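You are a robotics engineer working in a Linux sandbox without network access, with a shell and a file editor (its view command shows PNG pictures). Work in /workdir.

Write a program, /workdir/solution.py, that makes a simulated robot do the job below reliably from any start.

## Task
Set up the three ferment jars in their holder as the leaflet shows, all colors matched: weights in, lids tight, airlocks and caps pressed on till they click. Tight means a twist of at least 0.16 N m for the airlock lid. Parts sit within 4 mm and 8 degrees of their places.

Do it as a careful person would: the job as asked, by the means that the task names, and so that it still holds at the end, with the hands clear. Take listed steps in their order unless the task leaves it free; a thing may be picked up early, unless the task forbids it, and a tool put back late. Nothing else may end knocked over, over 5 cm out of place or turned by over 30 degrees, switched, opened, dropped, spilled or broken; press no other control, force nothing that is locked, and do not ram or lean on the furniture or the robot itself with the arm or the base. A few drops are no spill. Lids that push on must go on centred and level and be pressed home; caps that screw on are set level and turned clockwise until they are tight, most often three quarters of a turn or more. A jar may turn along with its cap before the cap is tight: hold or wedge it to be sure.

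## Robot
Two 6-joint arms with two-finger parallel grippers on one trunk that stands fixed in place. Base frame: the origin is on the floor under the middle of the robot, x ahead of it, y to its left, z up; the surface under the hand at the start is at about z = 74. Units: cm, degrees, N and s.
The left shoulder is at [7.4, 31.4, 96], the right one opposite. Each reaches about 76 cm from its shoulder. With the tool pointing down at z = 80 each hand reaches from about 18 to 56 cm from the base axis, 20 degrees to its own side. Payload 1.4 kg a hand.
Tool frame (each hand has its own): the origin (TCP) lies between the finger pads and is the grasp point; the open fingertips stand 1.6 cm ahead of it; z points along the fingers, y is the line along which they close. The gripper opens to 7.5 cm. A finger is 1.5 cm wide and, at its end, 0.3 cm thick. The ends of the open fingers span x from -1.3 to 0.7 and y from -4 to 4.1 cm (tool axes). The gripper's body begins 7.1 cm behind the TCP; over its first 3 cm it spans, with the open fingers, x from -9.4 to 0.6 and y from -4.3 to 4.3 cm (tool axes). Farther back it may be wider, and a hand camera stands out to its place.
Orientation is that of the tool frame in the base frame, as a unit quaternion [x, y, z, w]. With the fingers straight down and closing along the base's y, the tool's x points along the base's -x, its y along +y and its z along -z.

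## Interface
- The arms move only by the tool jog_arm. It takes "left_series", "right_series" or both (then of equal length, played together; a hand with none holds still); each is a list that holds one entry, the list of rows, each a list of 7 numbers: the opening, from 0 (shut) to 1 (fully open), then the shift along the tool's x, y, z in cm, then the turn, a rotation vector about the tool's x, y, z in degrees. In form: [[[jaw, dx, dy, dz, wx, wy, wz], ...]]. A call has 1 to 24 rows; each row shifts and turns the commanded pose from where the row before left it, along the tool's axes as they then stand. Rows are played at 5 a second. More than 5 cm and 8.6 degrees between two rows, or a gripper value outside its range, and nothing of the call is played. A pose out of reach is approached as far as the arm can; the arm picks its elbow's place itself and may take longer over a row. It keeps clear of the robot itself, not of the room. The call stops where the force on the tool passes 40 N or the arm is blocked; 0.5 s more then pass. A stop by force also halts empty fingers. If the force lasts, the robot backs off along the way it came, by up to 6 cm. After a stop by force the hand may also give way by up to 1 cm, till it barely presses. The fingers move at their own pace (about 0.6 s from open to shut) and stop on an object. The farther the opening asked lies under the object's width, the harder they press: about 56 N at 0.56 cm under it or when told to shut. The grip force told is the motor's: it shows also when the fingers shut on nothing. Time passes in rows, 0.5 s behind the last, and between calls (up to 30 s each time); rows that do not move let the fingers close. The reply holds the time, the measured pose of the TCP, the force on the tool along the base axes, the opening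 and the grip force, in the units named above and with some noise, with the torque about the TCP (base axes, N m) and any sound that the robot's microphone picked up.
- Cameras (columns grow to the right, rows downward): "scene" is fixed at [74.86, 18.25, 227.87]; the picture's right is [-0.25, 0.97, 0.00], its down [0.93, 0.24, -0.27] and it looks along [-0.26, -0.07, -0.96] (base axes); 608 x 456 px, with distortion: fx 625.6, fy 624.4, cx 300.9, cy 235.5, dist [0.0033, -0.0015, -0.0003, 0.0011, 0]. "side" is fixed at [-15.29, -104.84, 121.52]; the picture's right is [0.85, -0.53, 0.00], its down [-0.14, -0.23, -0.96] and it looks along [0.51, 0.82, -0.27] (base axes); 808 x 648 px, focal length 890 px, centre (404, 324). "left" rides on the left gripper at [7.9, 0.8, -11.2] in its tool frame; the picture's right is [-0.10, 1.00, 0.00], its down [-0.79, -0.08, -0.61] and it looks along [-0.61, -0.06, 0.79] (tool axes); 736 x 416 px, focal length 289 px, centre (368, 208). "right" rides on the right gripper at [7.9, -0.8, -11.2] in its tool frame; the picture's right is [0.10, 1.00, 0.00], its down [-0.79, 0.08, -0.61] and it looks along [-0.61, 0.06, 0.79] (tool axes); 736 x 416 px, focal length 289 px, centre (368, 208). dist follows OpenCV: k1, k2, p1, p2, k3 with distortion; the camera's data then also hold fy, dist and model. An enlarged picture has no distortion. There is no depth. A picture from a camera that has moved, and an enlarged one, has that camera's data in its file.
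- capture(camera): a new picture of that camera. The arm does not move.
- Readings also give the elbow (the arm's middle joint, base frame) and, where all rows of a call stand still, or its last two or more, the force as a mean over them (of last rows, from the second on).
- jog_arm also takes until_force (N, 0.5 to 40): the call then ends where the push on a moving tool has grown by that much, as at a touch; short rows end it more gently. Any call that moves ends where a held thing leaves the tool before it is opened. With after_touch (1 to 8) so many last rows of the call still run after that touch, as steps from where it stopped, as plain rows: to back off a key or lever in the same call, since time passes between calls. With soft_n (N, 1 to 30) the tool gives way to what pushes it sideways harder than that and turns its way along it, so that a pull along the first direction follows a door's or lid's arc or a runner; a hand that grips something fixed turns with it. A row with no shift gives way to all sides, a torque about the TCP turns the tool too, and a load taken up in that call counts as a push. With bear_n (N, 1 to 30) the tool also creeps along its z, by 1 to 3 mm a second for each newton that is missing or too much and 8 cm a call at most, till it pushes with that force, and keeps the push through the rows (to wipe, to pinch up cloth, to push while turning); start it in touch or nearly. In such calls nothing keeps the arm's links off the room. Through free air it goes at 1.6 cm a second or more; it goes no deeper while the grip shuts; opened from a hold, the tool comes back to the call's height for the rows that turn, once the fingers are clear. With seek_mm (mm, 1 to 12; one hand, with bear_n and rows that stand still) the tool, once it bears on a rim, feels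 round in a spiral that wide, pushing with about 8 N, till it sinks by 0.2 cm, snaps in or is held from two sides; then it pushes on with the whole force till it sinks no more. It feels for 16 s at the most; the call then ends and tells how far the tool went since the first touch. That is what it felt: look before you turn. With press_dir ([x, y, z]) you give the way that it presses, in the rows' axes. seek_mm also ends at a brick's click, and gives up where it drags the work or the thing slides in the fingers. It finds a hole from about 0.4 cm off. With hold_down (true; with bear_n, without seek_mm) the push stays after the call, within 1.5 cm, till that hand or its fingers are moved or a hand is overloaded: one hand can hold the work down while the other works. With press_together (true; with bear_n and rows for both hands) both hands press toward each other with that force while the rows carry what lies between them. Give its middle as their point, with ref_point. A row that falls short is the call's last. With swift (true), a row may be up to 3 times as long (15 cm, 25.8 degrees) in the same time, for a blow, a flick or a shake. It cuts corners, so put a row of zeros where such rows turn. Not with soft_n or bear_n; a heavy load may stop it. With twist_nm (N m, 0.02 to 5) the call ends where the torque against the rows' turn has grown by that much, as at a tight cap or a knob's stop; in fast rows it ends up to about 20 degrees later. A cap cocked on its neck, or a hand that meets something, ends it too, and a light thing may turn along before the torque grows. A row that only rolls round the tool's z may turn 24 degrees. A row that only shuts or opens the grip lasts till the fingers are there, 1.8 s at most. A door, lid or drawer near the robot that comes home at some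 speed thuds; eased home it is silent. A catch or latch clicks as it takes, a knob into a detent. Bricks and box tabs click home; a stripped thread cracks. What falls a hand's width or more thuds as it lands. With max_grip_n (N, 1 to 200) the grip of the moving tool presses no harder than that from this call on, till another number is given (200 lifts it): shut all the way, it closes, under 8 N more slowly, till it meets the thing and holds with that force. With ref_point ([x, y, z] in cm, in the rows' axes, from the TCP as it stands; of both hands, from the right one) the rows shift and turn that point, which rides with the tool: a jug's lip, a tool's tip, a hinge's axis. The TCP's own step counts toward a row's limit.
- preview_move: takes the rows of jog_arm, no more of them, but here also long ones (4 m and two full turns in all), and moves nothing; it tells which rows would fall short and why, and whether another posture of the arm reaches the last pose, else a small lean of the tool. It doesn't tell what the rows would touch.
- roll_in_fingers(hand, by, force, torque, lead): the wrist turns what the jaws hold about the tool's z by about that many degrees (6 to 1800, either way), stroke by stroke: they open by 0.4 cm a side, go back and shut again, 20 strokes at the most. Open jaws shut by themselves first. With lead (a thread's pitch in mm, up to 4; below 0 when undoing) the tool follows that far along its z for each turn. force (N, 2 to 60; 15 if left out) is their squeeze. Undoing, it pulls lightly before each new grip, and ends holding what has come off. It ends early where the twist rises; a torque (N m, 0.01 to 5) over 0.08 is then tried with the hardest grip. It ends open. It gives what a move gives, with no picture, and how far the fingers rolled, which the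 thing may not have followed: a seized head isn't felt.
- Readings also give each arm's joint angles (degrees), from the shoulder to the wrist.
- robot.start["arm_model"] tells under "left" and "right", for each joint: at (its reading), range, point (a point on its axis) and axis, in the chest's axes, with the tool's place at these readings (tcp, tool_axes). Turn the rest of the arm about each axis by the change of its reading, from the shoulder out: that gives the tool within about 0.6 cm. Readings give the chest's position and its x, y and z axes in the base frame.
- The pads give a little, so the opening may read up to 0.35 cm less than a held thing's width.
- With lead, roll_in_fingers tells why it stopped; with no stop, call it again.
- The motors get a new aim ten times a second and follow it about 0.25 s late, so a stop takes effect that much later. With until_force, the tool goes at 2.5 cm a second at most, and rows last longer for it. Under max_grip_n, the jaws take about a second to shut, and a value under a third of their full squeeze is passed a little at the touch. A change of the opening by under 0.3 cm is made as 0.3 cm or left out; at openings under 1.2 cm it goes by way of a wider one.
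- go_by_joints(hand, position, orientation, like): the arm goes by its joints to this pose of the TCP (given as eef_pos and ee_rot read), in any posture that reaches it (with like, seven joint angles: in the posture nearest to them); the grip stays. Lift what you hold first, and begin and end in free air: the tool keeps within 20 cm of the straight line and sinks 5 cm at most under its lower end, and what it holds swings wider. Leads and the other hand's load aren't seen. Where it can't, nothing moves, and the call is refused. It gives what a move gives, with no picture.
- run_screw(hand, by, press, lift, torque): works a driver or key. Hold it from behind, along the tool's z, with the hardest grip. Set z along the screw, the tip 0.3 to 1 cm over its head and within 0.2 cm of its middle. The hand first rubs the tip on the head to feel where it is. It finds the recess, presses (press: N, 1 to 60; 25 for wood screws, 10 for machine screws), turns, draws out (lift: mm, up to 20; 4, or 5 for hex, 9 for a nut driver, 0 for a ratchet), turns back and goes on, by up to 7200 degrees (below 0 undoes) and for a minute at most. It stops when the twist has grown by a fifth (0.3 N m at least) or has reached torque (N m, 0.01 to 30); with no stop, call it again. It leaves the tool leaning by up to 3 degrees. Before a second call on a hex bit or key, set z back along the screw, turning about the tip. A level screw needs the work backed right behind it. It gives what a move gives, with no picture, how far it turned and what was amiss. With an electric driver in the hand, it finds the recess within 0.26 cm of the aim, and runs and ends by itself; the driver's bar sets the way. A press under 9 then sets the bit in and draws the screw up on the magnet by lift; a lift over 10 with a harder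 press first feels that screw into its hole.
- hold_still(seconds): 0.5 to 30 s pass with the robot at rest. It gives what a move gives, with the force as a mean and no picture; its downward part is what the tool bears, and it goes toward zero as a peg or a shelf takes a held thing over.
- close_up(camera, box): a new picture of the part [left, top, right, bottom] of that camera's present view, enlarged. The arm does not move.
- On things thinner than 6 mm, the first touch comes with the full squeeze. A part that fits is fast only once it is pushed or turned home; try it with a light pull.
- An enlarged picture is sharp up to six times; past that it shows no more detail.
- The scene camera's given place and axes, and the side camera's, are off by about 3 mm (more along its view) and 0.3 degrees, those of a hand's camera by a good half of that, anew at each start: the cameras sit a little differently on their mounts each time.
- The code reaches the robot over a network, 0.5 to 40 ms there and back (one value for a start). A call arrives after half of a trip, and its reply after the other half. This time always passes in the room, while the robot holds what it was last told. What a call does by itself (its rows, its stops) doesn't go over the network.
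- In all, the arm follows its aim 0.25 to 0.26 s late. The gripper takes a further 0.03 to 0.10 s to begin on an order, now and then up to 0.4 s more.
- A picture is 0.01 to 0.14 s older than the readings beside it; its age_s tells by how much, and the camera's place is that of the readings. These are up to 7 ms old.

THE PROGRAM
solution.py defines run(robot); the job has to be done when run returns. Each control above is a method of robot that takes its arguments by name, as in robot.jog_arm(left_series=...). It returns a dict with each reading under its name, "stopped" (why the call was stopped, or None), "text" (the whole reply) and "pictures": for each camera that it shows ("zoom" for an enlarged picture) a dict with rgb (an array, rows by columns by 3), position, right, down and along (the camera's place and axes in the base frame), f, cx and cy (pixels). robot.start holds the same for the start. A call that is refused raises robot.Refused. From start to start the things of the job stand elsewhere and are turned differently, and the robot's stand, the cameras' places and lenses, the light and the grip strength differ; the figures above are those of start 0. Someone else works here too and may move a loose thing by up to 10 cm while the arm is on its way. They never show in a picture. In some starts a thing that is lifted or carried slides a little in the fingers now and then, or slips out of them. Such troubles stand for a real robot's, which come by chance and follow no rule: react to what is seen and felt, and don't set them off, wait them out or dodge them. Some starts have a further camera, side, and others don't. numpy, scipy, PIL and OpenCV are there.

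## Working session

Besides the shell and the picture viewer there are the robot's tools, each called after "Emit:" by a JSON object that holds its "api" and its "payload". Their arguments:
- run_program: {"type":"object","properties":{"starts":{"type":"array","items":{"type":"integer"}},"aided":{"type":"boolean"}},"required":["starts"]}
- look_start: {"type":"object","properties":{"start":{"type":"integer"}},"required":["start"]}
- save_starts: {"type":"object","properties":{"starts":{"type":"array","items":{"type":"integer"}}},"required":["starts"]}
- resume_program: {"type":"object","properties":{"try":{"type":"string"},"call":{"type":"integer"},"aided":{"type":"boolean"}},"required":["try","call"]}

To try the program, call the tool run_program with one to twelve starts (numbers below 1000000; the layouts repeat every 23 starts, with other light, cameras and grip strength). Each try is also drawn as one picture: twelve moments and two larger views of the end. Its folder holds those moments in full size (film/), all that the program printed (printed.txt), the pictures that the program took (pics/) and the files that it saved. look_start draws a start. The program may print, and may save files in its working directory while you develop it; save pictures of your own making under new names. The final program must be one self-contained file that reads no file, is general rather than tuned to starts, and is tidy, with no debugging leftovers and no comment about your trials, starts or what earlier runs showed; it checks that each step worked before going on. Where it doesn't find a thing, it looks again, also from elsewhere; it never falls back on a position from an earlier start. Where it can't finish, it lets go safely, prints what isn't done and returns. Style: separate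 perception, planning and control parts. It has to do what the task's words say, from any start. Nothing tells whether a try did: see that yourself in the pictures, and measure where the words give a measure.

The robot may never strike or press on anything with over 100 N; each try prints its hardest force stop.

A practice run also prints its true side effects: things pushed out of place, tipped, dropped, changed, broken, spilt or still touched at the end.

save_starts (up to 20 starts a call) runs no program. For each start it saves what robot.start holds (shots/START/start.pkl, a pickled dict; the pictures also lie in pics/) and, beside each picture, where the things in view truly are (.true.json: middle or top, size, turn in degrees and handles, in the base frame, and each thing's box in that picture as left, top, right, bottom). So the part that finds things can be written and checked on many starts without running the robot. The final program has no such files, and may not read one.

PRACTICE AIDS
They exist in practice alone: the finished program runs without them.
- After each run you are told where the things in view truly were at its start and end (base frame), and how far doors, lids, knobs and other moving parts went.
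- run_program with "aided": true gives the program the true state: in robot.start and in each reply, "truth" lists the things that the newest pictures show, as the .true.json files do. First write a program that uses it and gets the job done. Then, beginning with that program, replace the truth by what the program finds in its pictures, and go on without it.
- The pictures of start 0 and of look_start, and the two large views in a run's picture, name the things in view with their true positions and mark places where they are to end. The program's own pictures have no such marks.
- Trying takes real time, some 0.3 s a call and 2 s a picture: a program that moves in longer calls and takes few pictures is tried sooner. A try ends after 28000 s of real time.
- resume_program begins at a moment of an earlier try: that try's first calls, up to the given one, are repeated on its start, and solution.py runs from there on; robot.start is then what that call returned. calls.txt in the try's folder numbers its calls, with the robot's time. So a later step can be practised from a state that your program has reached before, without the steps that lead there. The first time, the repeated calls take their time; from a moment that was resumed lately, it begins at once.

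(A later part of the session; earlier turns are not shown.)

```bash
cd /workdir && wc -l src/*.py && cat build.sh use.sh && cat src/e_model.py
```

```text
   106 src/a_head.py
   308 src/b_shapes.py
   205 src/c_vision.py
   228 src/d_detect.py
   558 src/e_model.py
   200 src/f_plan.py
   315 src/f_tasks.py
   225 src/g_control.py
   388 src/h_skills.py
   123 src/i_job.py
  2656 total
cd /workdir; cat src/*.py > lib.py
#!/bin/sh
printf "import sys; sys.path.insert(0,'/workdir')\nfrom $1 import run\n" > /workdir/solution.py


# ======================================================================================
# Perception: what is known of the table and of where the hands and cameras truly are
# ======================================================================================

SHAPES = {
    'holder': holder_shape(), 'jar tray': tray_shape(10, 13),
    'parts tray': tray_shape(11, 13, STANDS), 'leaflet': leaflet_shape(),
    'jar': jar_shape(), 'weight': weight_shape(), 'lid': lid_shape(), 'airlock': airlock_shape(), 'cap': cap_shape(),
}


class Spec(NamedTuple):
    """How a kind of part goes onto the thing below it."""
    below: str
    seat: float         # the height of its foot above that thing's foot in the end
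    travel: float       # how far above the seat it meets the rim
    rest: float         # how far above the seat it comes to rest, if it has to be screwed or pressed home
    leeway: float       # how far off centre it may meet the rim
    squeeze: float
    weight: float
    tilts: tuple        # the tilts at which it can lie on the table, the usual one first (degrees)
    tipping: float      # how far from that one it may be let go, and still fall into it


SPECS = {
    'jar': Spec('holder', POCKET_FLOOR, 1.4, 0.0, 0.17, 50, 3.0, (0, 90), 8),
    'weight': Spec('jar', 7.5, 3.3, 0.0, 0.22, 25, 0.4, (0, 90, 130), 50),
    'lid': Spec('jar', 9.5, 1.3, 0.6, 0.14, 30, 0.15, (0, 90, 152, 180), 55),
    'airlock': Spec('lid', 1.4, 1.2, 0.1, 0.14, 35, 0.1, (90, 180), 70),
    'cap': Spec('airlock', 6.33, 0.7, 0.1, 0.1, 35, 0.05, (0, 90, 180), 50),
}


class Thing:
    """A thing on the table. Its pose is kept relative to its base: a hand, another thing or nothing."""

    def __init__(self, kind, colour=None, T=None):
        self.kind, self.colour = kind, colour
        self.base, self.local = None, T
        self.seated = False     # it rests in its place
        self.engaged = False    # its thread or its snap has taken, so that it must not be lifted
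        self.fitted = False     # it is screwed or pressed home, where it has to be
        self.tried = set()      # the grips that have been used on it
        self.upset = False      # it has fallen or could not be found, so that it may lie any way
        self.misses = []        # the places at which it got lost

    @property
    def shape(self):
        return SHAPES[self.kind]

    def __str__(self):
        return f'{self.colour} {self.kind}' if self.colour else self.kind

    @property
    def T(self):
        base = np.eye(4) if self.base is None else self.base.T
        return None if base is None or self.local is None else base @ self.local

    @T.setter
    def T(self, T):
        self.local = T if self.base is None else inv(self.base.T) @ T

    def attach(self, base):
        T, self.base = self.T, base
        self.T = T

    def lose(self, fallen=False):
        if self.T is not None:
            self.misses.append(self.T[:3, 3])
            self.upset |= self.overturned
        self.upset |= fallen or len(self.misses) > 1
        self.base, self.local, self.seated = None, None, False

    @property
    def overturned(self):
        return self.kind != 'airlock' and tilt_of(self.T) > 40


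class Calibration:
    """A Kalman filter over the errors of the cameras' poses and the places of the large flat things.

    An arm's errors are offsets of its six joints, of its base and of its tool.
    """

    ARM = np.r_[[1.3 * DEG] * 6, [0.8] * 3, [0.4 * DEG] * 3, [0.2] * 3, [0.4 * DEG] * 3]
    SCENE = np.r_[0.4, 0.4, 0.8, [0.35 * DEG] * 3]
    PLANAR = [0, 1, 5]

    def __init__(self, landmarks):
        deviations = {'left': self.ARM, 'right': self.ARM, 'scene': self.SCENE}
        deviations.update({thing: np.array([1.0, 1.0, 3 * DEG]) for thing in landmarks})
        ends = np.cumsum([len(d) for d in deviations.values()])
        self.index = {key: np.arange(end - len(d), end) for (key, d), end in zip(deviations.items(), ends)}
        self.covariance = np.diag(np.concatenate(list(deviations.values())) ** 2)
        self.errors = {key: np.zeros(len(deviations[key])) for key in ('left', 'right', 'scene')}

    def loosen(self, thing, shift, turn):
        """Allows for the thing having moved by about that much (cm, degrees)."""
        i = self.index[thing]
        self.covariance[i, i] += np.array([shift, shift, turn * DEG]) ** 2

    def _model(self, shot, thing):
        lever = transport(thing.T[:3, 3] - shot.T[:3, 3])
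        H = np.zeros((6, len(self.covariance)))
        H[:, self.index[shot.camera.name]] = -lever @ shot.sensitivity()
        if thing in self.index:
            H[self.PLANAR, self.index[thing]] = 1
        play = spread(0.08, 0.2) if shot.hand else spread(0.03, 0.02)
        return H, lever @ np.linalg.inv(play) @ lever.T

    def expectation(self, shot, thing):
        """The covariance of the pose at which this shot will show the thing."""
        H, noise = self._model(shot, thing)
        return H @ self.covariance @ H.T + noise

    def update(self, shot, thing, fit):
        H, noise = self._model(shot, thing)
        prior = H @ self.covariance @ H.T + noise
        gain = self.covariance @ H.T @ np.linalg.inv(prior)
        step = gain @ difference(fit.T, thing.T)
        self.covariance -= gain @ (prior - np.linalg.inv(np.linalg.inv(prior) + fit.information)) @ gain.T
        for key, i in self.index.items():
            if key in self.errors:
                self.errors[key] += step[i]
            elif key.local is not None:
                key.T = stepped(key.T, np.eye(6)[:, self.PLANAR] @ step[i])


class SceneCamera:
    """The fixed camera, described like an arm that never moves."""

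    name, q, shape, mount = 'scene', None, None, np.eye(4)

    def __init__(self, picture, calibration):
        self.lens, self.given, self.errors = picture, View(picture).camera, calibration.errors['scene']

    def pose_at(self, _):
        return stepped(self.given, self.errors)

    def sensitivity(self, _):
        return np.eye(6)


class Shot:
    """A picture and the posture it was taken in, so that its camera's pose follows the calibration."""

    def __init__(self, camera, picture, arms):
        self.camera, self.q, self.hand, self._view = camera, camera.q, camera.shape, View(picture)
        self.other_hands = [(arm.shape, arm.T) for arm in arms if arm is not camera]
        self.correction = np.eye(4)

    @property
    def T(self):
        return self.correction @ self.camera.pose_at(self.q)

    def sensitivity(self):
        return self.camera.sensitivity(self.q)

    def view(self, things=()):
        """The picture, with the hands and these things as what may hide others."""
        hands = self.other_hands + [(self.hand, self.T)] * bool(self.hand)
        self._view.camera = self.T @ self.camera.mount
        self._view.blockers = [(thing.shape, thing.T) for thing in things] + hands
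        return self._view


def ground_height(points, boards):
    """The height of the table, or of the tray or holder, under each point."""
    height = np.full(points.shape[:-1], TABLE)
    for board in boards:
        x, y, top = BOARD_SIZES[board.kind]
        local = apply(inv(board.T), points)[..., :2]
        height = np.where((np.abs(local) < (x / 2, y / 2)).all(-1), TABLE + top, height)
        for pocket in POCKETS if board.kind == 'holder' else ():
            height = np.where((np.abs(local - pocket) < POCKET_HALF).all(-1), TABLE + POCKET_FLOOR, height)
    return height


def resting_pose(shape, T, boards):
    """The pose near T in which the thing's middle lies lowest: level, or tipped over the edge of a board."""
    middle = apply(T, shape.middle)
    points = apply(T, shape.skin) - middle
    points = points[points[:, 2] < points[:, 2].min() + 1.3]
    ground = ground_height(points + middle, boards)
    if np.ptp(ground) == 0:
        return shifted(T, UP * (ground[0] - points[:, 2].min() - middle[2]))
    points = points[::len(points) // 250 + 1]
    tips = np.array([np.zeros(3)] + [level(a * DEG) * tip * DEG for tip in range(3, 25, 3) for a in range(0, 360, 30)])
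    moved = points @ Rotation.from_rotvec(tips).as_matrix().transpose(0, 2, 1)
    heights = (ground_height(moved + middle, boards) - moved[..., 2]).max(1)
    best = (heights + 0.1 * np.linalg.norm(tips, axis=1)).argmin()
    return shifted(turned(T, tips[best], middle), UP * (heights[best] - middle[2]))


def rests(kind, tilt, step):
    """The poses in which a part lies at that tilt with its colour over the origin, turned in steps of degrees."""
    shape = SHAPES[kind]
    yaws = range(0, 360 if tilt % 180 else 90 if kind == 'jar' else 1, step)
    turns = [rot(UP * yaw * DEG) @ rot((0, tilt * DEG, 0)) for yaw in yaws]
    return [pose(-np.r_[R[:2, 2] * shape.coat[:, 2].mean(), (shape.extent @ R[2]).min()], R) for R in turns]


def pose_doubt(thing, T, shift, height, tilt, yaw):
    """The information matrix for a thing at about T. A round thing's turn about its axis is left alone."""
    if abs(T[2, 2]) > 0.7:
        turn = spread(1, (tilt, tilt, yaw if thing.kind == 'jar' else 0.5), T[:3, :3])
    else:
        aside = unit(np.cross(UP, T[:3, 2]))
        axes = np.column_stack([aside, np.cross(T[:3, 2], aside), T[:3, 2]])
        turn = spread(1, (tilt, yaw, tilt if thing.kind == 'jar' else 0.5), axes)
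    information = spread((shift, shift, height), 1)
    information[3:, 3:] = turn[3:, 3:]
    lever = transport(T[:3, :3] @ thing.shape.middle)
    return lever.T @ information @ lever


def likely_poses(sights, thing, known):
    """Poses at which a thing's paints show, the best first: each with its score, and whether that is in a stand."""
    for sight in sights:
        sight.account_for(known)
    boards = [other for other in known if other.kind in BOARD_SIZES]
    z = TABLE + {'jar': 5.0, 'airlock': 2.4}.get(thing.kind, 1.6)
    ways = [T for tilt in SPECS[thing.kind].tilts[:None if thing.upset else 1] for T in rests(thing.kind, tilt, 15)]
    matches = []
    for spot in colour_spots(sights, own_paint(thing), z, 7, boards):
        poses = [shifted(T, np.r_[spot[:2], ground_height(spot, boards)]) for T in ways]
        matches += [(*match, False) for match in match_paints(sights, thing, poses, spot, 2.0)]
    for tray in boards if thing.kind == 'airlock' else ():
        for x, y in STANDS if tray.kind == 'parts tray' else ():
            T = tray.T @ pose((x, y, STAND_SEAT))
            if colour_lead(sights, thing, T, known) > 0:
                matches += [(*match, True) for match in match_paints(sights, thing, [T], T[:3, 3] + 3 * UP, 0.3)]
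    points = np.vstack([thing.shape.extent[::4], np.outer((0.5, 1, 1.5), thing.shape.middle)])
    room = clearance(np.array([match[1] for match in matches] + [np.eye(4)]), points, set(known) - set(boards), False)
    matches = [(score + 0.3 * min(0, spare + 0.6), *rest) for (score, *rest), spare in zip(matches, room)]
    return sorted((match for match in matches if match[0] > -0.2), key=first, reverse=True)


def apart(kind, A, B):
    """Whether two poses of a part differ by so much that each needs a fit of its own."""
    return max(np.linalg.norm(A[:2, 3] - B[:2, 3]) / 1.5, abs(A[2, 3] - B[2, 3]) / 0.5, angle_between(A[:3, 2], B[:3, 2]) / (9 * DEG),
               abs(difference(A, B)[5]) / (20 * DEG) * (kind == 'jar')) > 1


def rests_near(shape, T, known):
    """How a thing would come to rest at T, and how it would if the edge of a board were a little elsewhere."""
    boards = [other for other in known if other.kind in BOARD_SIZES]
    nudges = [np.zeros(3)] + [0.6 * level(a * DEG) for a in range(0, 360, 90)]
    return [shifted(resting_pose(shape, shifted(T, nudge), boards), -nudge) for nudge in nudges]


def find_part(sights, thing, known):
    """Looks for a thing among what the known things leave unexplained. Gives its pose, or None."""
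    doubt, effort = ((0.5, 0.4, 7, 8), 10) if thing.upset else ((0.35, 0.15, 3, 7), 4)
    best, tried = (-np.inf, None), []
    for score, T, in_stand in likely_poses(sights, thing, known):
        if (score + 0.65) / 2 < best[0] or len(tried) >= 3 * effort:
            break
        if sum(np.linalg.norm(T[:2, 3] - other[:2, 3]) < 4.5 for other in tried) >= effort and not in_stand:
            continue
        for rest in [T] if in_stand else rests_near(thing.shape, T, known):
            if all(apart(thing.kind, rest, other) for other in tried):
                tried.append(rest)
                views = clearest_views([sight.shot.view(known) for sight in sights], thing.shape, rest)
                fit = search_pose(views, thing.shape, rest, pose_doubt(thing, rest, *doubt), 0.3, 1, 100 * effort)
                misses = sum(np.linalg.norm(fit.T[:3, 3] - miss) < 1.5 for miss in thing.misses)
                if score + fit.merit > 0.4 and colour_lead(sights, thing, fit.T, known) > -0.03:
                    best = max(best, ((score + fit.merit) / 2 - 0.08 * misses, fit.T), key=first)
    return best[1]


def tell_pose(sights, thing, known):
    """Compares, in close-ups, all the ways in which a thing may lie. Gives the pose that explains the most edges, or None."""
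    starts, tried, best = [], [], (0.0, None)
    for _, T, in_stand in likely_poses(sights, thing, known):
        rivals = [other for other in starts if abs(tilt_of(other) - tilt_of(T)) < 1]
        if len(rivals) < 4 and all(apart(thing.kind, T, other) for other in rivals):
            starts.append(T)
            for rest in [T] if in_stand else rests_near(thing.shape, T, known):
                tried += [rest] * all(apart(thing.kind, rest, other) for other in tried)
    views = [sight.shot.view(known) for sight in sights]
    for T in tried:
        joint = search_pose(views, thing.shape, T, pose_doubt(thing, T, 0.5, 0.3, 5, 8), 0.3, 2, 1200)
        fits = [search_pose([view], thing.shape, joint.T, pose_doubt(thing, joint.T, 0.15, 0.15, 1.5, 2), 0.3, 1, 200) for view in views]
        evidence = sum(fit.length * (fit.merit - 0.004 * joint.surprise - 0.25) for fit in fits)
        if colour_lead(sights, thing, joint.T, known) > -0.03:
            best = max(best, (evidence, joint.T), key=first)
    return best[1]


def clearest_views(views, shape, T, count=4):
    """The views that show the most of a shape, in the most detail."""
    points = apply(T, shape.extent[::3])
    worth = [view.shows(points).mean() ** 2 * view.scale(T[:3, 3]) for view in views]
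    return [views[i] for i in np.argsort(worth)[::-1][:count] if worth[i] >= 0.3 * max(worth)]


class World:
    """The things of the job, each with its pose once it has been found."""

    KINDS = ('jar', 'weight', 'lid', 'airlock', 'cap')

    def __init__(self):
        self.holder, self.leaflet = Thing('holder'), Thing('leaflet')
        self.trays = [Thing('parts tray'), Thing('jar tray')]
        self.boards = [self.holder, *self.trays]
        self.parts = {kind: [Thing(kind, None if kind == 'weight' else colour) for colour in COLOURS]
                      for kind in self.KINDS}
        self.things = [*self.boards, self.leaflet, *itertools.chain(*self.parts.values())]

    def known(self, but=()):
        return [thing for thing in self.things if thing not in but and thing.T is not None]

    def place_of(self, part):
        """The part's place in the row of three."""
        return self.parts[part.kind].index(part)

    def below(self, part):
        kind = SPECS[part.kind].below
        return self.holder if kind == 'holder' else self.parts[kind][self.place_of(part)]

    def seat(self, part, below=None):
        """The pose in which a part is to end, given that of the thing below it."""
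        x, y = POCKETS[self.place_of(part)] if part.kind == 'jar' else (0, 0)
        return (self.below(part).T if below is None else below) @ pose((x, y, SPECS[part.kind].seat))

    def put_in_seat(self, part, fitted):
        """Notes that a part rests in its place, and from now on moves with the holder."""
        part.base, part.seated, part.fitted, part.upset = self.holder, True, fitted, False
        part.T = shifted(self.seat(part), UP * (0 if fitted else SPECS[part.kind].rest))

    def loose(self):
        return [thing for thing in self.known() if thing.kind in SPECS and thing.base is None]

    def fixed_to(self, thing):
        return [thing] + [other for other in self.known() if other.base is thing]

    def missing(self):
        return [thing for thing in self.things if thing.local is None]


class Eyes:
    """Takes pictures and keeps the world and the calibration up to date with them."""

    def __init__(self, robot, world, calibration, arms):
        self.robot, self.world, self.calibration, self.arms = robot, world, calibration, arms
        self.scene = SceneCamera(robot.start['pictures']['scene'], calibration)
        self.gains = {}

    def shoot(self, camera, points=None, most=3.0):
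        """A picture; enlarged, by most at the most, to what it takes to show these points."""
        if points is None:
            picture = self.robot.capture(camera=camera.name)['pictures'][camera.name]
        else:
            view = View(camera.lens, camera.pose_at(camera.q) @ camera.mount)
            size = np.array(view.size, float)
            pixels = np.clip(view.project(points), 0, size)
            span = size * np.clip((np.ptp(pixels, axis=0) / size).max(), 1 / most, 1)
            low = np.clip((pixels.min(0) + pixels.max(0) - span) / 2, 0, size - span)
            corners = [int(value) for value in np.r_[low, low + span]]
            picture = self.robot.close_up(camera=camera.name, box=corners)['pictures']['zoom']
        if camera is not self.scene:
            camera.locate(View(picture).camera @ inv(camera.mount))
        return Shot(camera, picture, self.arms)

    def overview(self):
        """Enlarged pictures of the whole table from the fixed camera."""
        return [self.shoot(self.scene, box((22, y, TABLE), (76, y + 44, TABLE + 2)), 4) for y in (-52, -14, 24)]

    def sights(self, shots):
        for name in {shot.camera.name for shot in shots} - set(self.gains):
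            self.gains[name] = colour_balance([shot.view() for shot in shots if shot.camera.name == name])
        return [Sight(shot, self.gains[shot.camera.name]) for shot in shots]

    def fit_board(self, shot, board):
        group, doubt = self.world.fixed_to(board), self.calibration.expectation(shot, board)
        effort = (3, 2000) if np.diag(doubt)[:2].max() > 0.5 ** 2 else (1, 300)
        return search_pose([shot.view(self.world.known(group))], Group(group), board.T, np.linalg.inv(doubt), 0.5, *effort)

    def calibrate(self, shots, boards):
        """Refines the cameras' poses and the boards' places, beginning with the most telling pictures.

        Gives the boards that ought to show but are not where they were thought to be.
        """
        pairs, merits = [], {}
        for shot, board in itertools.product(shots, (board for board in boards if board.local is not None)):
            group = self.world.fixed_to(board)
            length = seen_edges(shot.view(self.world.known(group)), Group(group), board.T, 1.0)[3].sum()
            if length > 35:
                pairs.append((length * (self.fit_board(shot, board).merit - 0.3 if len(shots) > 1 else 1), shot, board))
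        for _, shot, board in sorted(pairs, key=first, reverse=True):
            fit = self.fit_board(shot, board)
            merits[board] = max(merits.get(board, 0), fit.merit)
            if fit.merit > 0.35 and fit.surprise < 30:
                self.calibration.update(shot, board, fit)
        return [board for board, merit in merits.items() if merit <= 0.35]

    def follow_boards(self, shots):
        """Calibrates, and allows for boards having been nudged. Gives those that have gone farther."""
        for board in self.world.boards:
            self.calibration.loosen(board, 0.08, 0.3)
        strayed = self.calibrate(shots, self.world.boards)
        if strayed and all(shot.hand for shot in shots):
            second = self.shoot(self.scene, np.vstack([apply(board.T, 1.2 * board.shape.corners) for board in strayed]), 4)
            shots, strayed = [second, *shots], self.calibrate([second], strayed)
        for board in strayed:
            self.calibration.loosen(board, 1.0, 3.0)
        return self.calibrate(shots, strayed)

    def find_board(self, sights, board):
        """Finds the holder or a tray roughly, with the camera that shows it best."""
        x, y, top = BOARD_SIZES[board.kind]
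        pattern, yaws = (HOLDER_PATTERN, 360) if board is self.world.holder else (board_pattern(x / 2, y / 2), 180)
        taken = [other.T for other in self.world.boards if other.local is not None]
        best = (None, 0.25)
        for name in ('scene', 'left', 'right'):
            own = [sight for sight in sights if sight.shot.camera.name == name]
            if own and best[1] < 0.5:
                found = find_flat(own, pattern, TABLE + top, np.arange(0, yaws, 6) * DEG, taken)
                best = max(best, found, key=lambda pair: pair[1])
        board.T = best[0]
        self.calibration.loosen(board, 1.0, 2.0)

    def tell_trays_apart(self, shots):
        """The trays differ in their width and in the stands that one of them has, more likely at its far side."""
        def merit(tray, place, T):
            doubts = [(shot.view(), self.calibration.expectation(shot, place)) for shot in shots]
            return sum(search_pose([view], tray.shape, T, np.linalg.inv(doubt), 0.6, 1, 500).score for view, doubt in doubts
                       if view.shows(apply(place.T, place.shape.extent)).mean() > 0.6)

        trays, best = self.world.trays, {}
        for tray, place in itertools.product(trays, trays):
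            poses = [place.T @ pose(rotation=rot(UP * k * np.pi / 2)) for k in range(4)]
            best[tray, place] = max(((merit(tray, place, T) + 0.1 * T[0, 0], T) for T in poses), key=first)
        places = max(itertools.permutations(trays), key=lambda places: sum(best[pair][0] for pair in zip(trays, places)))
        for tray, place in zip(trays, places):
            tray.T = best[tray, place][1]

    def find_leaflet(self, sights):
        leaflet = self.world.leaflet
        near = [sight for sight in sights if sight.shot.hand]
        T, score = find_flat(near, LEAFLET_PATTERN, TABLE + 0.3, np.arange(-45, 46, 3) * DEG)
        if score > 0.3:
            views = clearest_views([sight.shot.view() for sight in near], leaflet.shape, T)
            leaflet.T = search_pose(views, leaflet.shape, T, spread((0.5, 1.5, 0.05), (0.1, 0.1, 1.5)), 1.0, 2, 600).T

    def find_parts(self, sights, parts):
        for part in sorted(parts, key=lambda part: -part.shape.radius):
            part.T = find_part(sights, part, self.world.known([part]))

    def forget_moved(self, sights):
        """Forgets the places of the loose parts whose colours no longer show there. Gives these parts."""
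        gone = []
        for part in self.world.loose():
            shares = [colour_share(sight, part, self.world.known([part])) for sight in sights]
            if max((share for share in shares if share is not None), default=1) < 0.2:
                gone.append(part)
        for part in gone:
            part.lose()
        return gone

    def make_out(self, shots):
        """Finds whatever is missing or has moved in pictures of the whole table."""
        world, sights = self.world, self.sights(shots)
        for board in self.follow_boards(shots):
            board.lose()
        for boards in ([world.holder], world.trays):
            lost = [board for board in boards if board.local is None]
            for board in lost:
                for sight in sights:
                    sight.account_for(())
                self.find_board(sights, board)
            if lost and boards is world.trays and all(tray.local is not None for tray in boards):
                self.tell_trays_apart(shots)
            self.calibrate(shots, lost)
        for sight in sights:
            sight.account_for(())
        if world.leaflet.local is None:
            self.find_leaflet(sights)
        self.forget_moved(sights)
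        self.find_parts(sights, [thing for thing in world.missing() if thing.kind in SPECS])
        for thing in world.missing():
            thing.upset = True

    def watch(self, arm):
        """Looks round with a hand, and anew for loose parts that have moved. Tells if the holder is in its place."""
        shots = [self.shoot(arm)]
        strayed = self.follow_boards(shots)
        sights = self.sights(shots)
        self.find_parts(sights, self.forget_moved(sights))
        return self.world.holder not in strayed

    def measure(self, shots, thing, information):
        """Fits a thing, with whatever is fixed to it, near where it is thought to be."""
        group = self.world.fixed_to(thing)
        views = [shot.view(self.world.known(group)) for shot in shots]
        shape, spacing = (Group(group), 0.3) if thing.kind in BOARD_SIZES else (thing.shape, 0.15)
        fits = [search_pose(views, shape, thing.T, information, spacing, 4, 1500)]
        if fits[0].score < 0.42:
            fits.append(search_pose(views, shape, thing.T, information / 3, spacing, 8, 4000))
        return max(fits, key=lambda fit: fit.score - 0.004 * surprise(fit.T, thing.T, information) ** 0.8)

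    def inspect(self, arm, part):
        """Measures a part that the hand is about to take or has just set down. One of another colour does not count."""
        shot = self.shoot(arm, apply(part.T, 1.15 * part.shape.corners - (0, 0, 0.3)), 3)
        doubt = (0.2, 0.25, 1.5, 1) if part.seated else (0.4, 0.25, 4, 8)
        fit = self.measure([shot], part, pose_doubt(part, part.T, *doubt))
        return fit if colour_lead(self.sights([shot]), part, fit.T, self.world.known([part])) > -0.1 else Fit(part.T)

    def examine(self, shots, part):
        """Settles from close-ups how a part lies that may have fallen any way."""
        T = tell_pose(self.sights(shots), part, self.world.known([part]))
        if T is None:
            part.lose()
        else:
            part.T, part.upset = T, False

    def measure_held(self, shots, arm, slide):
        """Measures how a part sits between the fingers, where it may have slid by about that much."""
        part, T = arm.held, arm.T
        information = spread((slide, 0.15, slide), (1.5, 15 * slide, 2.0), T[:3, :3])
        if part.kind != 'jar':
            information[3:, 3:] += np.outer(part.T[:3, 2], part.T[:3, 2]) / (0.5 * DEG) ** 2
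        lever = transport(apply(T, PINCH) - part.T[:3, 3])
        return self.measure(shots, part, lever.T @ information @ lever)

    def find_in_hand(self, cameras, arm):
        """Measures anew a part that may have swung far round between the fingers."""
        part, start, pinch, fits = arm.held, arm.held.T, apply(arm.T, PINCH), []
        around = pinch + (0.8 * part.shape.reach + 1) * box((-1, -1, -1), (1, 1, 1))
        shots = [self.shoot(camera, around, 4) for camera in cameras]
        for angle in range(-100, 101, 20):
            part.T = turned(start, angle * DEG * arm.T[:3, 1], pinch)
            fit = self.measure_held(shots, arm, 0.5)
            fits.append((fit.merit * fit.length / (fit.length + 10) - 0.0005 * abs(angle), fit))
        part.T = start
        return max(fits, key=first)[1]

    def view_seat(self, part, arm, spotter):
        """Shots of a part at its seat, by the hand and by a spotter, and that seat as the hand's camera has it.

        The spotter's shot is shifted till both show the thing below the part at the same place.
        """
        world, below = self.world, self.world.below(part)
        around = apply(world.seat(part), box((-5, -6, 0), (5, 5, 2))) if below is world.holder else apply(below.T, below.shape.extent)
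        region = np.vstack([apply(part.T, 1.1 * part.shape.extent), around[around[:, 2] > around[:, 2].max() - 7.2]])
        shots = [self.shoot(arm, region, 4)]
        doubt = spread(0.2, 0.4) if below is world.holder else pose_doubt(below, below.T, 0.17, 0.12, 0.8, 1)
        T = self.measure(shots, below, doubt).T
        if spotter:
            shot = self.shoot(spotter, region, 6)
            fit = self.measure([shot], below, np.linalg.inv(self.calibration.expectation(shot, below) + np.linalg.inv(spread(0.15, 0.3))))
            if fit.score > 0.25:
                shot.correction = T @ inv(fit.T)
                shots.append(shot)
        return shots, world.seat(part, T)
```

```bash
cd /workdir && cat src/h_skills.py src/i_job.py
```

```text
# ======================================================================================
# Control: the skills of the hands
# ======================================================================================

SEARCH = ((0, 0), (0, 0), (0.15, 0), (-0.15, 0), (0, 0.15), (0, -0.15))     # where a part is tried, from its seat
TURNING_GRIP, PRESSING_GRIP = 40, 200
SNUG_TWIST, TIGHT_TWIST = 0.15, 0.25    # N m; the task asks for 0.16
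THREAD_LENGTH = 530 * DEG               # about the turn that takes a lid from its rest to its seat
SNAPPING = ('airlock', 'cap')
PUSHES = (13, 19, 25, 31)


def hand_for(arm, seat):
    """The hand's pose that brings the held part to a seat with the least turn."""
    part = arm.held
    R = rot(turn_between(part.T[:3, 2], seat[:3, 2])) @ part.T[:3, :3]
    if part.kind == 'jar':
        R = rot(-seat[:3, 2] * wrap(heading(R[:, 0] @ seat[:3, :3]), np.pi / 2)) @ R
    return pose(seat[:3, 3], R) @ inv(part.local)


def misfit(T, seat):
    """How far a part at T is beside a seat and above it, and how many degrees it leans."""
    offset = apply(inv(seat), T[:3, 3])
    return np.linalg.norm(offset[:2]), offset[2], angle_between(T[:3, 2], seat[:3, 2]) / DEG


class Skills:
    """Takes, carries and fits parts, and raises Trouble where a step's check fails."""

    def __init__(self, arms, world, eyes):
        self.arms, self.world, self.eyes = arms, world, eyes
        self.spotter = None     # the free arm, while it looks at a seat from the side

    # ---- getting about

    def other(self, arm):
        return self.arms[arm is self.arms[0]]

    def go(self, arm, goal):
        """Takes a hand, with what it holds, to a pose by a clear route."""
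        points = HAND_POINTS.at(max(arm.width, arm.opening))
        if arm.held:
            points = np.vstack([points, apply(arm.held.local, arm.held.shape.skin[::5])])
        route = plan_route(arm, self.other(arm), goal, points, self.world.known([arm.held]))
        if route is None:
            raise NoRoute(f'the {arm.name} arm has no clear route')
        arm.travel(route)

    def park(self, arm):
        goal = polar_pose(arm, *PARKING)
        if np.linalg.norm(goal[:3, 3] - arm.T[:3, 3]) > 4:
            self.go(arm, goal)

    def park_free_hands(self):
        self.spotter = None
        for arm in self.arms * 2:
            with contextlib.suppress(Trouble):
                if not arm.held:
                    self.park(arm)

    def make_room_for(self, arm):
        self.spotter = None
        self.park(self.other(arm))

    def look_out(self, arm, points, things, eye, elevations):
        """Takes a free hand to where it sees these points from another side than eye. Tells if it got there."""
        arm.opening = arm.OPEN
        for goal in plan_lookouts(arm, self.other(arm), points, things, eye, elevations):
            with contextlib.suppress(Trouble):
                self.go(arm, goal)
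                self.eyes.watch(arm)
                return True
        return False

    def post_spotter(self, arm, part):
        """Has the free hand look at a part's seat from the side, if it can get to such a place."""
        if self.spotter is None:
            below = self.world.below(part)
            radius = min(part.shape.radius, below.shape.radius)
            points = np.vstack([outline(SPECS[part.kind].travel + z, radius, count=8) for z in (-4 * (part.kind != 'jar'), -1, 0, 1)])
            if self.look_out(self.other(arm), apply(self.world.seat(part), points), self.world.known([part, below]),
                             apply(arm.T, arm.mount[:3, 3]), (10, 20, 32)):
                self.spotter = self.other(arm)

    def examine(self, part):
        """Looks from above and from two sides at a part that may lie any way."""
        points, middle = apply(part.T, part.shape.extent[::5]), apply(part.T, part.shape.middle)
        around = middle + (0.6 * part.shape.reach + 1) * box((-1, -1, -1), (1, 1, 1))
        near, far = sorted(self.arms, key=lambda arm: np.linalg.norm(middle - arm.chain.points[0]))
        self.park_free_hands()
        shots = [self.eyes.shoot(self.eyes.scene, around, 6)]
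        for arm in (near, far, near):
            if len(shots) < 3 and self.look_out(arm, points, self.world.known([part]), shots[-1].view().eye, (40, 52)):
                shots.append(self.eyes.shoot(arm, around, 6))
        self.eyes.examine(shots, part)

    # ---- taking and letting go

    def take_hold(self, arm, part, grip, goal, squeeze):
        """Looks at a part from close by, and shuts the fingers on it near this pose of the hand. Gives that pose."""
        part.tried.add(grip)
        self.make_room_for(arm)
        arm.opening = widest_opening(goal, grip.width, self.world.known([part]))
        self.go(arm, standoff(arm, goal))
        thought = apply(part.T, part.shape.middle)
        if not self.eyes.watch(arm) and part.seated:
            raise Trouble('the holder has moved')
        if part.local is None or np.linalg.norm(apply(part.T, part.shape.middle) - thought) > 1.5:
            raise Trouble(f'the {part} has moved')
        fit = self.eyes.inspect(arm, part)
        if fit.score < 0.33:
            part.lose()
            raise Trouble(f'the {part} is not where it was')
        part.T = fit.T
        things, poses = self.world.known([part]), part.T @ grip.offsets
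        turns = np.array([np.linalg.norm(difference(T, goal)[3:]) for T in poses])
        goal = best_pose(arm, poses[turns <= (turns.min() if part.seated else 25 * DEG)], grip.width + 1.2, things, 1.5)[1]
        if goal is None:
            raise Trouble(f'the {part} needs another grasp')
        arm.opening = widest_opening(goal, grip.width, things)
        stop = shifted(goal, min(2.2, (arm.T[:3, 3] - goal[:3, 3]) @ way_out(goal)) * way_out(goal))
        arm.line(stop, 0.9)
        arm.settle(stop, apply(stop, PINCH), 0.15, 0.4, 1.0, 1)
        arm.line(goal, 0.9)
        goal = self.centre_fingers(arm, part, goal)
        self.shut(arm, part, grip, squeeze)
        return goal

    def centre_fingers(self, arm, part, goal):
        """Nudges the open fingers till a picture shows them round the part as meant. Gives the hand's pose for that."""
        for _ in range(3):
            arm.settle(goal, apply(goal, PINCH), 0.15, 0.2, 1.0, 3)
            fit = self.eyes.inspect(arm, part)
            if fit.score > 0.33:
                pinch = apply(goal, PINCH)
                goal = shifted(goal, apply(fit.T @ inv(part.T), pinch) - pinch)
                part.T = fit.T
            miss = np.linalg.norm(apply(goal, PINCH) - apply(arm.T, PINCH))
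            if miss < 0.35:
                break
        if miss > 0.6:
            self.back_off(arm)
            raise Trouble(f'the fingers stay {miss:.1f} cm from their place on the {part}')
        return goal

    def shut(self, arm, part, grip, squeeze):
        arm.set_opening(0, squeeze)
        if abs(arm.width - grip.width) > 0.55:
            raise Trouble(f'the fingers closed to {arm.width:.1f} cm on the {part}')
        part.attach(arm)
        part.local[1, 3] -= apply(part.local, grip.height * UP)[1]
        arm.held, arm.grip = part, grip

    def pick(self, arm, part, grip):
        spec = SPECS[part.kind]
        self.take_hold(arm, part, grip, best_grasp(arm, grip, part.T, self.world.known([part]))[1], spec.squeeze)
        arm.bear(spec.weight, 1)
        arm.line(shifted(arm.T, 2.3 * UP), 0.8)
        self.check_hold(arm)

    def check_hold(self, arm):
        if not arm.holds():
            raise Trouble(f'the {arm.held} has left the hand')

    def open_hand(self, arm, opening):
        arm.bear(0.0)
        if arm.held:
            arm.held.attach(self.world.holder if arm.held.seated else None)
            arm.held = None
        arm.set_opening(min(opening, arm.OPEN))

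    def release(self, arm):
        """Opens the fingers where they are and draws the hand back."""
        self.open_hand(arm, arm.width + 1.3)
        self.back_off(arm)

    def back_off(self, arm):
        arm.line(standoff(arm, arm.T), 1.0)

    def lower(self, arm, goal):
        """Lowers the held part till it rests. Gives how far above the goal that is."""
        arm.line(shifted(goal, -0.5 * UP), 0.45, free=False)
        arm.bear(-1.5, 1)
        return arm.T[2, 3] - goal[2, 3]

    def remeasure(self, arm, shots, slide):
        """Notes how the held part now sits between the fingers."""
        self.check_hold(arm)
        part, fit = arm.held, self.eyes.measure_held(shots, arm, slide)
        if fit.merit < 0.3:
            fit = self.eyes.find_in_hand([shot.camera for shot in shots], arm)
        swing, part.T = angle_between(part.T[:3, 2], fit.T[:3, 2]), fit.T
        if swing > 15 * DEG:
            raise Trouble(f'the {part} has turned in the fingers')

    def set_down(self, arm, spot):
        """Puts the held part on the table."""
        part = arm.held
        self.make_room_for(arm)
        goal = best_pose(arm, spot @ spins(part.kind) @ inv(part.local), arm.grip.width + 1.2, self.world.known([part]), 2.5)[1]
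        if goal is None:
            raise BadHold(f'the {part} cannot be set down there')
        self.go(arm, shifted(goal, 1.5 * UP))
        self.eyes.watch(arm)
        self.remeasure(arm, [self.eyes.shoot(arm, apply(part.T, 1.2 * part.shape.corners))], 0.3)
        self.lower(arm, hand_for(arm, spot))
        self.release(arm)
        fit = self.eyes.inspect(arm, part)
        part.T = fit.T
        part.upset = fit.score < 0.42 or np.abs(tilt_of(fit.T) - SPECS[part.kind].tilts).min() > 10

    # ---- bringing a part into its seat

    def line_up(self, arm, slide):
        """Measures the held part and the thing below it in the same pictures. Gives the part's seat."""
        shots, seat = self.eyes.view_seat(arm.held, arm, self.spotter)
        self.remeasure(arm, shots, slide)
        return seat

    def hover(self, arm, seat, nudge):
        """Brings the held part to just above the rim, nudged aside by that much. Gives the seat as seen from there."""
        part, spec = arm.held, SPECS[arm.held.kind]
        for _ in range(3):
            goal = shifted(hand_for(arm, seat), nudge + spec.travel * UP)
            if goal[2, 3] > arm.T[2, 3] - 1.2:
                arm.line(shifted(arm.T, (goal[2, 3] - arm.T[2, 3] + 1.6) * UP), 0.6, load=spec.weight)
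            arm.line(shifted(goal, UP), 0.6)
            arm.descend(shifted(goal, 0.4 * UP), part.T[:3, 3])
            seat = self.line_up(arm, 0.12)
            aside, height, lean = misfit(part.T, shifted(seat, nudge))
            if aside < spec.leeway and height > spec.travel + 0.1 and lean < 2.5:
                break
        return seat

    def insert(self, arm):
        """Lowers the held part into its seat, trying again and nearby if it comes to rest on the rim."""
        part, spec = arm.held, SPECS[arm.held.kind]
        self.make_room_for(arm)
        offsets = spins(part.kind) @ inv(part.local)
        _, goal, drop = best_release(arm, part.kind, offsets, arm.grip.width, self.world.seat(part), self.world.known([part]))
        if goal is None or not arm.grip.final:
            raise BadHold(f'the {part} cannot be fitted as it is held')
        self.go(arm, shifted(goal, (spec.travel + 1.6 - drop) * UP))
        if not self.eyes.watch(arm):
            raise Trouble('the holder has moved')
        self.post_spotter(arm, part)
        seat = self.line_up(arm, 0.3)
        for x, y in SEARCH:
            seat = self.hover(arm, seat, (x, y, 0))
            goal = shifted(hand_for(arm, seat), (x, y, 0))
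            arm.descend(shifted(goal, (spec.travel - 0.3) * UP), part.T[:3, 3])
            clicks = arm.clicks
            height = self.lower(arm, shifted(goal, (drop + spec.rest) * UP)) + drop + spec.rest
            part.engaged = part.kind in SNAPPING and arm.clicks > clicks
            part.seated = part.engaged or height < spec.travel - 0.35
            if not part.engaged and (spec.rest or not part.seated):
                seat = self.line_up(arm, 0.25)
                aside, height, lean = misfit(part.T, seat)
                part.seated = aside < 0.3 and height < (spec.rest + spec.travel) / 2 and lean < 5
            if part.seated:
                return
        raise BadHold(f'the {part} does not go in')

    def confirm(self, arm, part, fastened):
        """Looks from two sides at a part that has been let go at its seat, and notes how it sits."""
        spec = SPECS[part.kind]
        self.world.put_in_seat(part, fastened)
        part.fitted = False
        self.eyes.watch(arm)
        self.post_spotter(arm, part)
        shots, seat = self.eyes.view_seat(part, arm, self.spotter)
        part.attach(None)
        part.T = shifted(seat, UP * (0 if fastened else spec.rest))
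        fit = self.eyes.measure(shots, part, pose_doubt(part, part.T, 0.25, 0.4, 4, 3))
        aside, height, lean = misfit(fit.T, seat)
        if fit.score < 0.28 and not part.engaged:
            part.lose(fallen=True)
            raise Trouble(f'the {part} does not show in its place')
        astray = aside > 0.45 or height > spec.rest + 0.4 or lean > 7
        if astray and not part.engaged:
            part.T, part.seated = fit.T, False
            raise Trouble(f'the {part} is {aside:.1f} cm beside its seat, {height:.1f} above it and leans by {lean:.0f} degrees')
        self.world.put_in_seat(part, fastened and (part.kind in SNAPPING or height < 0.35 and not astray))

    # ---- fastening

    def press(self, arm):
        """Presses the held part down, harder and harder. Tells if it has clicked."""
        part, clicks = arm.held, arm.clicks
        with contextlib.suppress(Stopped):
            arm.set_opening(0, PRESSING_GRIP)
            for force in np.unique(np.minimum(PUSHES, arm.hardest_push(arm.T))):
                if arm.clicks == clicks and not part.engaged:
                    arm.push(force)
        part.engaged |= arm.clicks > clicks
        return part.engaged

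    def twist(self, arm, centre, arc, step, torque):
        """Turns the held lid clockwise till the twist has grown by torque. Gives the turn, and if that ended it."""
        start, stiff = arm.T, False
        arm.bear(-3.0)
        poses = np.array([turned(start, -angle * UP, centre) for angle in np.linspace(0, arc, int(arc / step - 0.01) + 2)[1:]])
        try:
            arm.follow(arm.joints_for(poses), free=False, twist_nm=torque)
        except Stopped as stop:
            if 'torque' not in str(stop):
                raise
            stiff = True
        return wrap(difference(start, arm.T)[5] - arc / 2) + arc / 2, stiff

    def screw(self, arm, start, arc):
        """Turns the held lid stroke by stroke, each that long from the hand's pose start. Tells if it came tight.

        Once the twist has grown, slow and harder strokes test it; the more of them, the earlier that was.
        """
        lid, grip = arm.held, arm.grip
        centre, total, stalls = lid.T[:3, 3], 0.0, 0
        for _ in range(int(2 * THREAD_LENGTH / arc) + 6):
            stroke = (min(arc, 40 * DEG), 2 * DEG, TIGHT_TWIST) if stalls else (arc, 7.5 * DEG, SNUG_TWIST)
            turn, stiff = self.twist(arm, centre, *stroke)
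            total, stalls = total + turn, (stalls + 1) * stiff
            lid.engaged |= total > np.pi
            if stalls >= (2 if total > 0.9 * THREAD_LENGTH else 4) and turn < 20 * DEG:
                return True
            self.open_hand(arm, 7.3)
            goal = shifted(start, -min(total / THREAD_LENGTH, 1) * SPECS['lid'].rest * UP)
            angles = np.linspace(max(turn, 0), 0, int(abs(turn) / (7.5 * DEG)) + 2)[1:]
            arm.follow(arm.joints_for(np.array([turned(goal, -angle * UP, centre) for angle in angles])))
            arm.settle(goal, apply(arm.T, PINCH), 0.2, 0.3, 2.0, 3)
            self.shut(arm, lid, grip, TURNING_GRIP)
        return False

    def fasten(self, part):
        """Screws or presses a seated part home, from a new hold where need be, lets go and checks it."""
        arm = part.base if part.base in self.arms else None
        if arm and part.kind == 'lid':
            self.release(arm)
            self.world.put_in_seat(part, False)
            arm = None
        if arm is None:
            plan, squeeze = (plan_turn, TURNING_GRIP) if part.kind == 'lid' else (plan_press, SPECS[part.kind].squeeze)
            hold = plan(self.arms, part, self.world.known([part]))
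            if hold.arm is None:
                part.tried.clear()
                raise Trouble(f'no hand can get hold of the {part}')
            arm = hold.arm
            start = self.take_hold(arm, part, hold.grip, hold.T, squeeze)
        fastened = self.screw(arm, start, hold.arc) if part.kind == 'lid' else not SPECS[part.kind].rest or self.press(arm)
        self.release(arm)
        self.confirm(arm, part, fastened)
        if not part.fitted:
            raise Trouble(f'the {part} is not yet home')

    # ---- after trouble

    def withdraw(self, arm):
        """Gets a hand clear of its work. It keeps what it carries."""
        if arm.held and arm.held.seated:
            self.world.put_in_seat(arm.held, False)
        elif arm.held and not arm.holds():
            arm.held.lose(fallen=True)
            arm.held = None
        if arm.held and not arm.held.seated:
            goal = shifted(arm.T, 2 * UP)
            if np.isfinite(arm.strain(goal)):
                arm.line(goal, 0.8, load=SPECS[arm.held.kind].weight)
        else:
            self.release(arm)

    def look_in_seat(self, part):
        """Looks whether a part that has gone astray has fallen into its seat."""
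        above = Thing(part.kind, T=shifted(self.world.seat(part), (SPECS[part.kind].travel + 1) * UP))
        hold = plan_press(self.arms, above, self.world.known())
        if hold.arm is not None:
            self.make_room_for(hold.arm)
            hold.arm.opening = min(hold.grip.width + 1.2, hold.arm.OPEN)
            self.go(hold.arm, standoff(hold.arm, hold.T))
            self.confirm(hold.arm, part, part.engaged if part.kind in SNAPPING else part.kind != 'lid')

    def put_away(self, arm):
        """Sets the held part down on a free spot, as near to its usual way up as can be."""
        spot = plan_set_down(arm, self.world.known([arm.held]))
        if spot is None:
            raise Trouble(f'there is no room to set the {arm.held} down')
        self.set_down(arm, spot)


# ======================================================================================
# The job
# ======================================================================================

ATTEMPTS = 12
SURVEYS = ({'left': ((18, 37, 100, 20), (-8, 32, 97, 3), (-30, 38, 100, 20)),
            'right': ((2, 37, 100, 20), (-12, 32, 97, 3), (-30, 38, 100, 20))},
           {'left': ((35, 34, 99, 10), (5, 44, 100, 15), (-20, 46, 100, 25), (-45, 32, 99, 5)),
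            'right': ((20, 34, 99, 10), (-5, 44, 100, 15), (-25, 46, 100, 25), (-45, 32, 99, 5))})


class Job:
    """Fits the parts in the leaflet's order: all jars, then the weights, the lids, the airlocks and the caps."""

    def __init__(self, robot):
        self.world = World()
        calibration = Calibration(self.world.boards)
        self.arms = [Arm(robot, name, calibration) for name in ('left', 'right')]
        self.eyes = Eyes(robot, self.world, calibration, self.arms)
        self.skills = Skills(self.arms, self.world, self.eyes)

    def survey(self, places):
        """Looks over the whole table with the fixed camera and with each free hand."""
        free = [arm for arm in self.arms if not arm.held]
        self.skills.park_free_hands()
        shots = self.eyes.overview() + [self.eyes.shoot(arm) for arm in self.arms if arm.held]
        for arm in free if len(free) == len(self.arms) else ():
            arm.opening = 0.5
            for place in places[arm.name]:
                with contextlib.suppress(Trouble):
                    self.skills.go(arm, polar_pose(arm, *place))
                    shots.append(self.eyes.shoot(arm))
            self.skills.park(arm)
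        self.eyes.make_out(shots)

    def find(self, things):
        """Makes sure that the places of these things are known."""
        for places in (*SURVEYS, SURVEYS[0]):
            if any(thing.local is None for thing in things):
                with contextlib.suppress(Trouble):
                    self.survey(places)
        missing = [str(thing) for thing in things if thing.local is None]
        if missing:
            raise Trouble(f'not found: {", ".join(missing)}')

    def advance(self, part):
        """Takes a part as far as one grasp goes: into its seat and home, or to the table for a better grasp."""
        world, skills = self.world, self.skills
        if part.upset and part.base is None:
            skills.examine(part)
            if part.local is None:
                raise Trouble(f'the {part} is not where it seemed to be')
        if not part.seated and part.base is None:
            others, overturned = world.known([part]), part.overturned
            move = plan_righting(self.arms, part, others) if overturned else plan_move(self.arms, part, world.seat(part), others)
            if move.arm is None:
                part.lose()
                part.tried.clear()
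                raise Trouble(f'no hand can take the {part}')
            skills.pick(move.arm, part, move.grip)
            if overturned:
                return skills.put_away(move.arm)
            if move.spot is not None:
                return skills.set_down(move.arm, move.spot)
        if not part.seated:
            skills.insert(part.base)
        skills.fasten(part)

    def recover(self, part, trouble):
        """Gets the hands clear, and brings the world up to date."""
        for arm in self.arms:
            if arm.held or arm.opening == 0 or isinstance(trouble, Stopped):
                self.skills.withdraw(arm)
        if isinstance(trouble, BadHold) and part.base in self.arms:
            self.skills.put_away(part.base)
        if isinstance(trouble, NoRoute):
            self.skills.park_free_hands()
        if 'holder' in str(trouble):
            self.survey(SURVEYS[0])
        if part.local is None and part.misses and self.world.holder.local is not None:
            if np.linalg.norm((part.misses[-1] - self.world.seat(part)[:3, 3])[:2]) < 7:
                self.skills.look_in_seat(part)

    def fit(self, part):
        for _ in range(ATTEMPTS):
            self.find([self.world.holder, part])
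            try:
                self.advance(part)
            except Trouble as trouble:
                print(f'{part}: {trouble}')
                with contextlib.suppress(Trouble):
                    self.recover(part, trouble)
            if part.fitted:
                return
        raise Trouble(f'the {part} could not be fitted')

    def work(self):
        for parts in self.world.parts.values():
            while todo := [part for part in parts if not part.fitted]:
                self.find([self.world.holder, *todo])
                self.fit(plan_next(self.arms, self.world, todo))

    def finish(self):
        """Leaves the hands empty and clear, and tells what is not done."""
        for arm, step in itertools.product(self.arms, (self.skills.withdraw, self.skills.put_away) * 3):
            if arm.held:
                with contextlib.suppress(Trouble):
                    step(arm)
        self.skills.park_free_hands()
        undone = [str(part) for parts in self.world.parts.values() for part in parts if not part.fitted]
        print(f'Not done: {", ".join(undone)}.' if undone else 'All three jars are set up.')


def run(robot):
    job = Job(robot)
    try:
        job.work()
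    except (Trouble, robot.Refused) as trouble:
        print(f'Giving up: {trouble}.')
    finally:
        job.finish()
```

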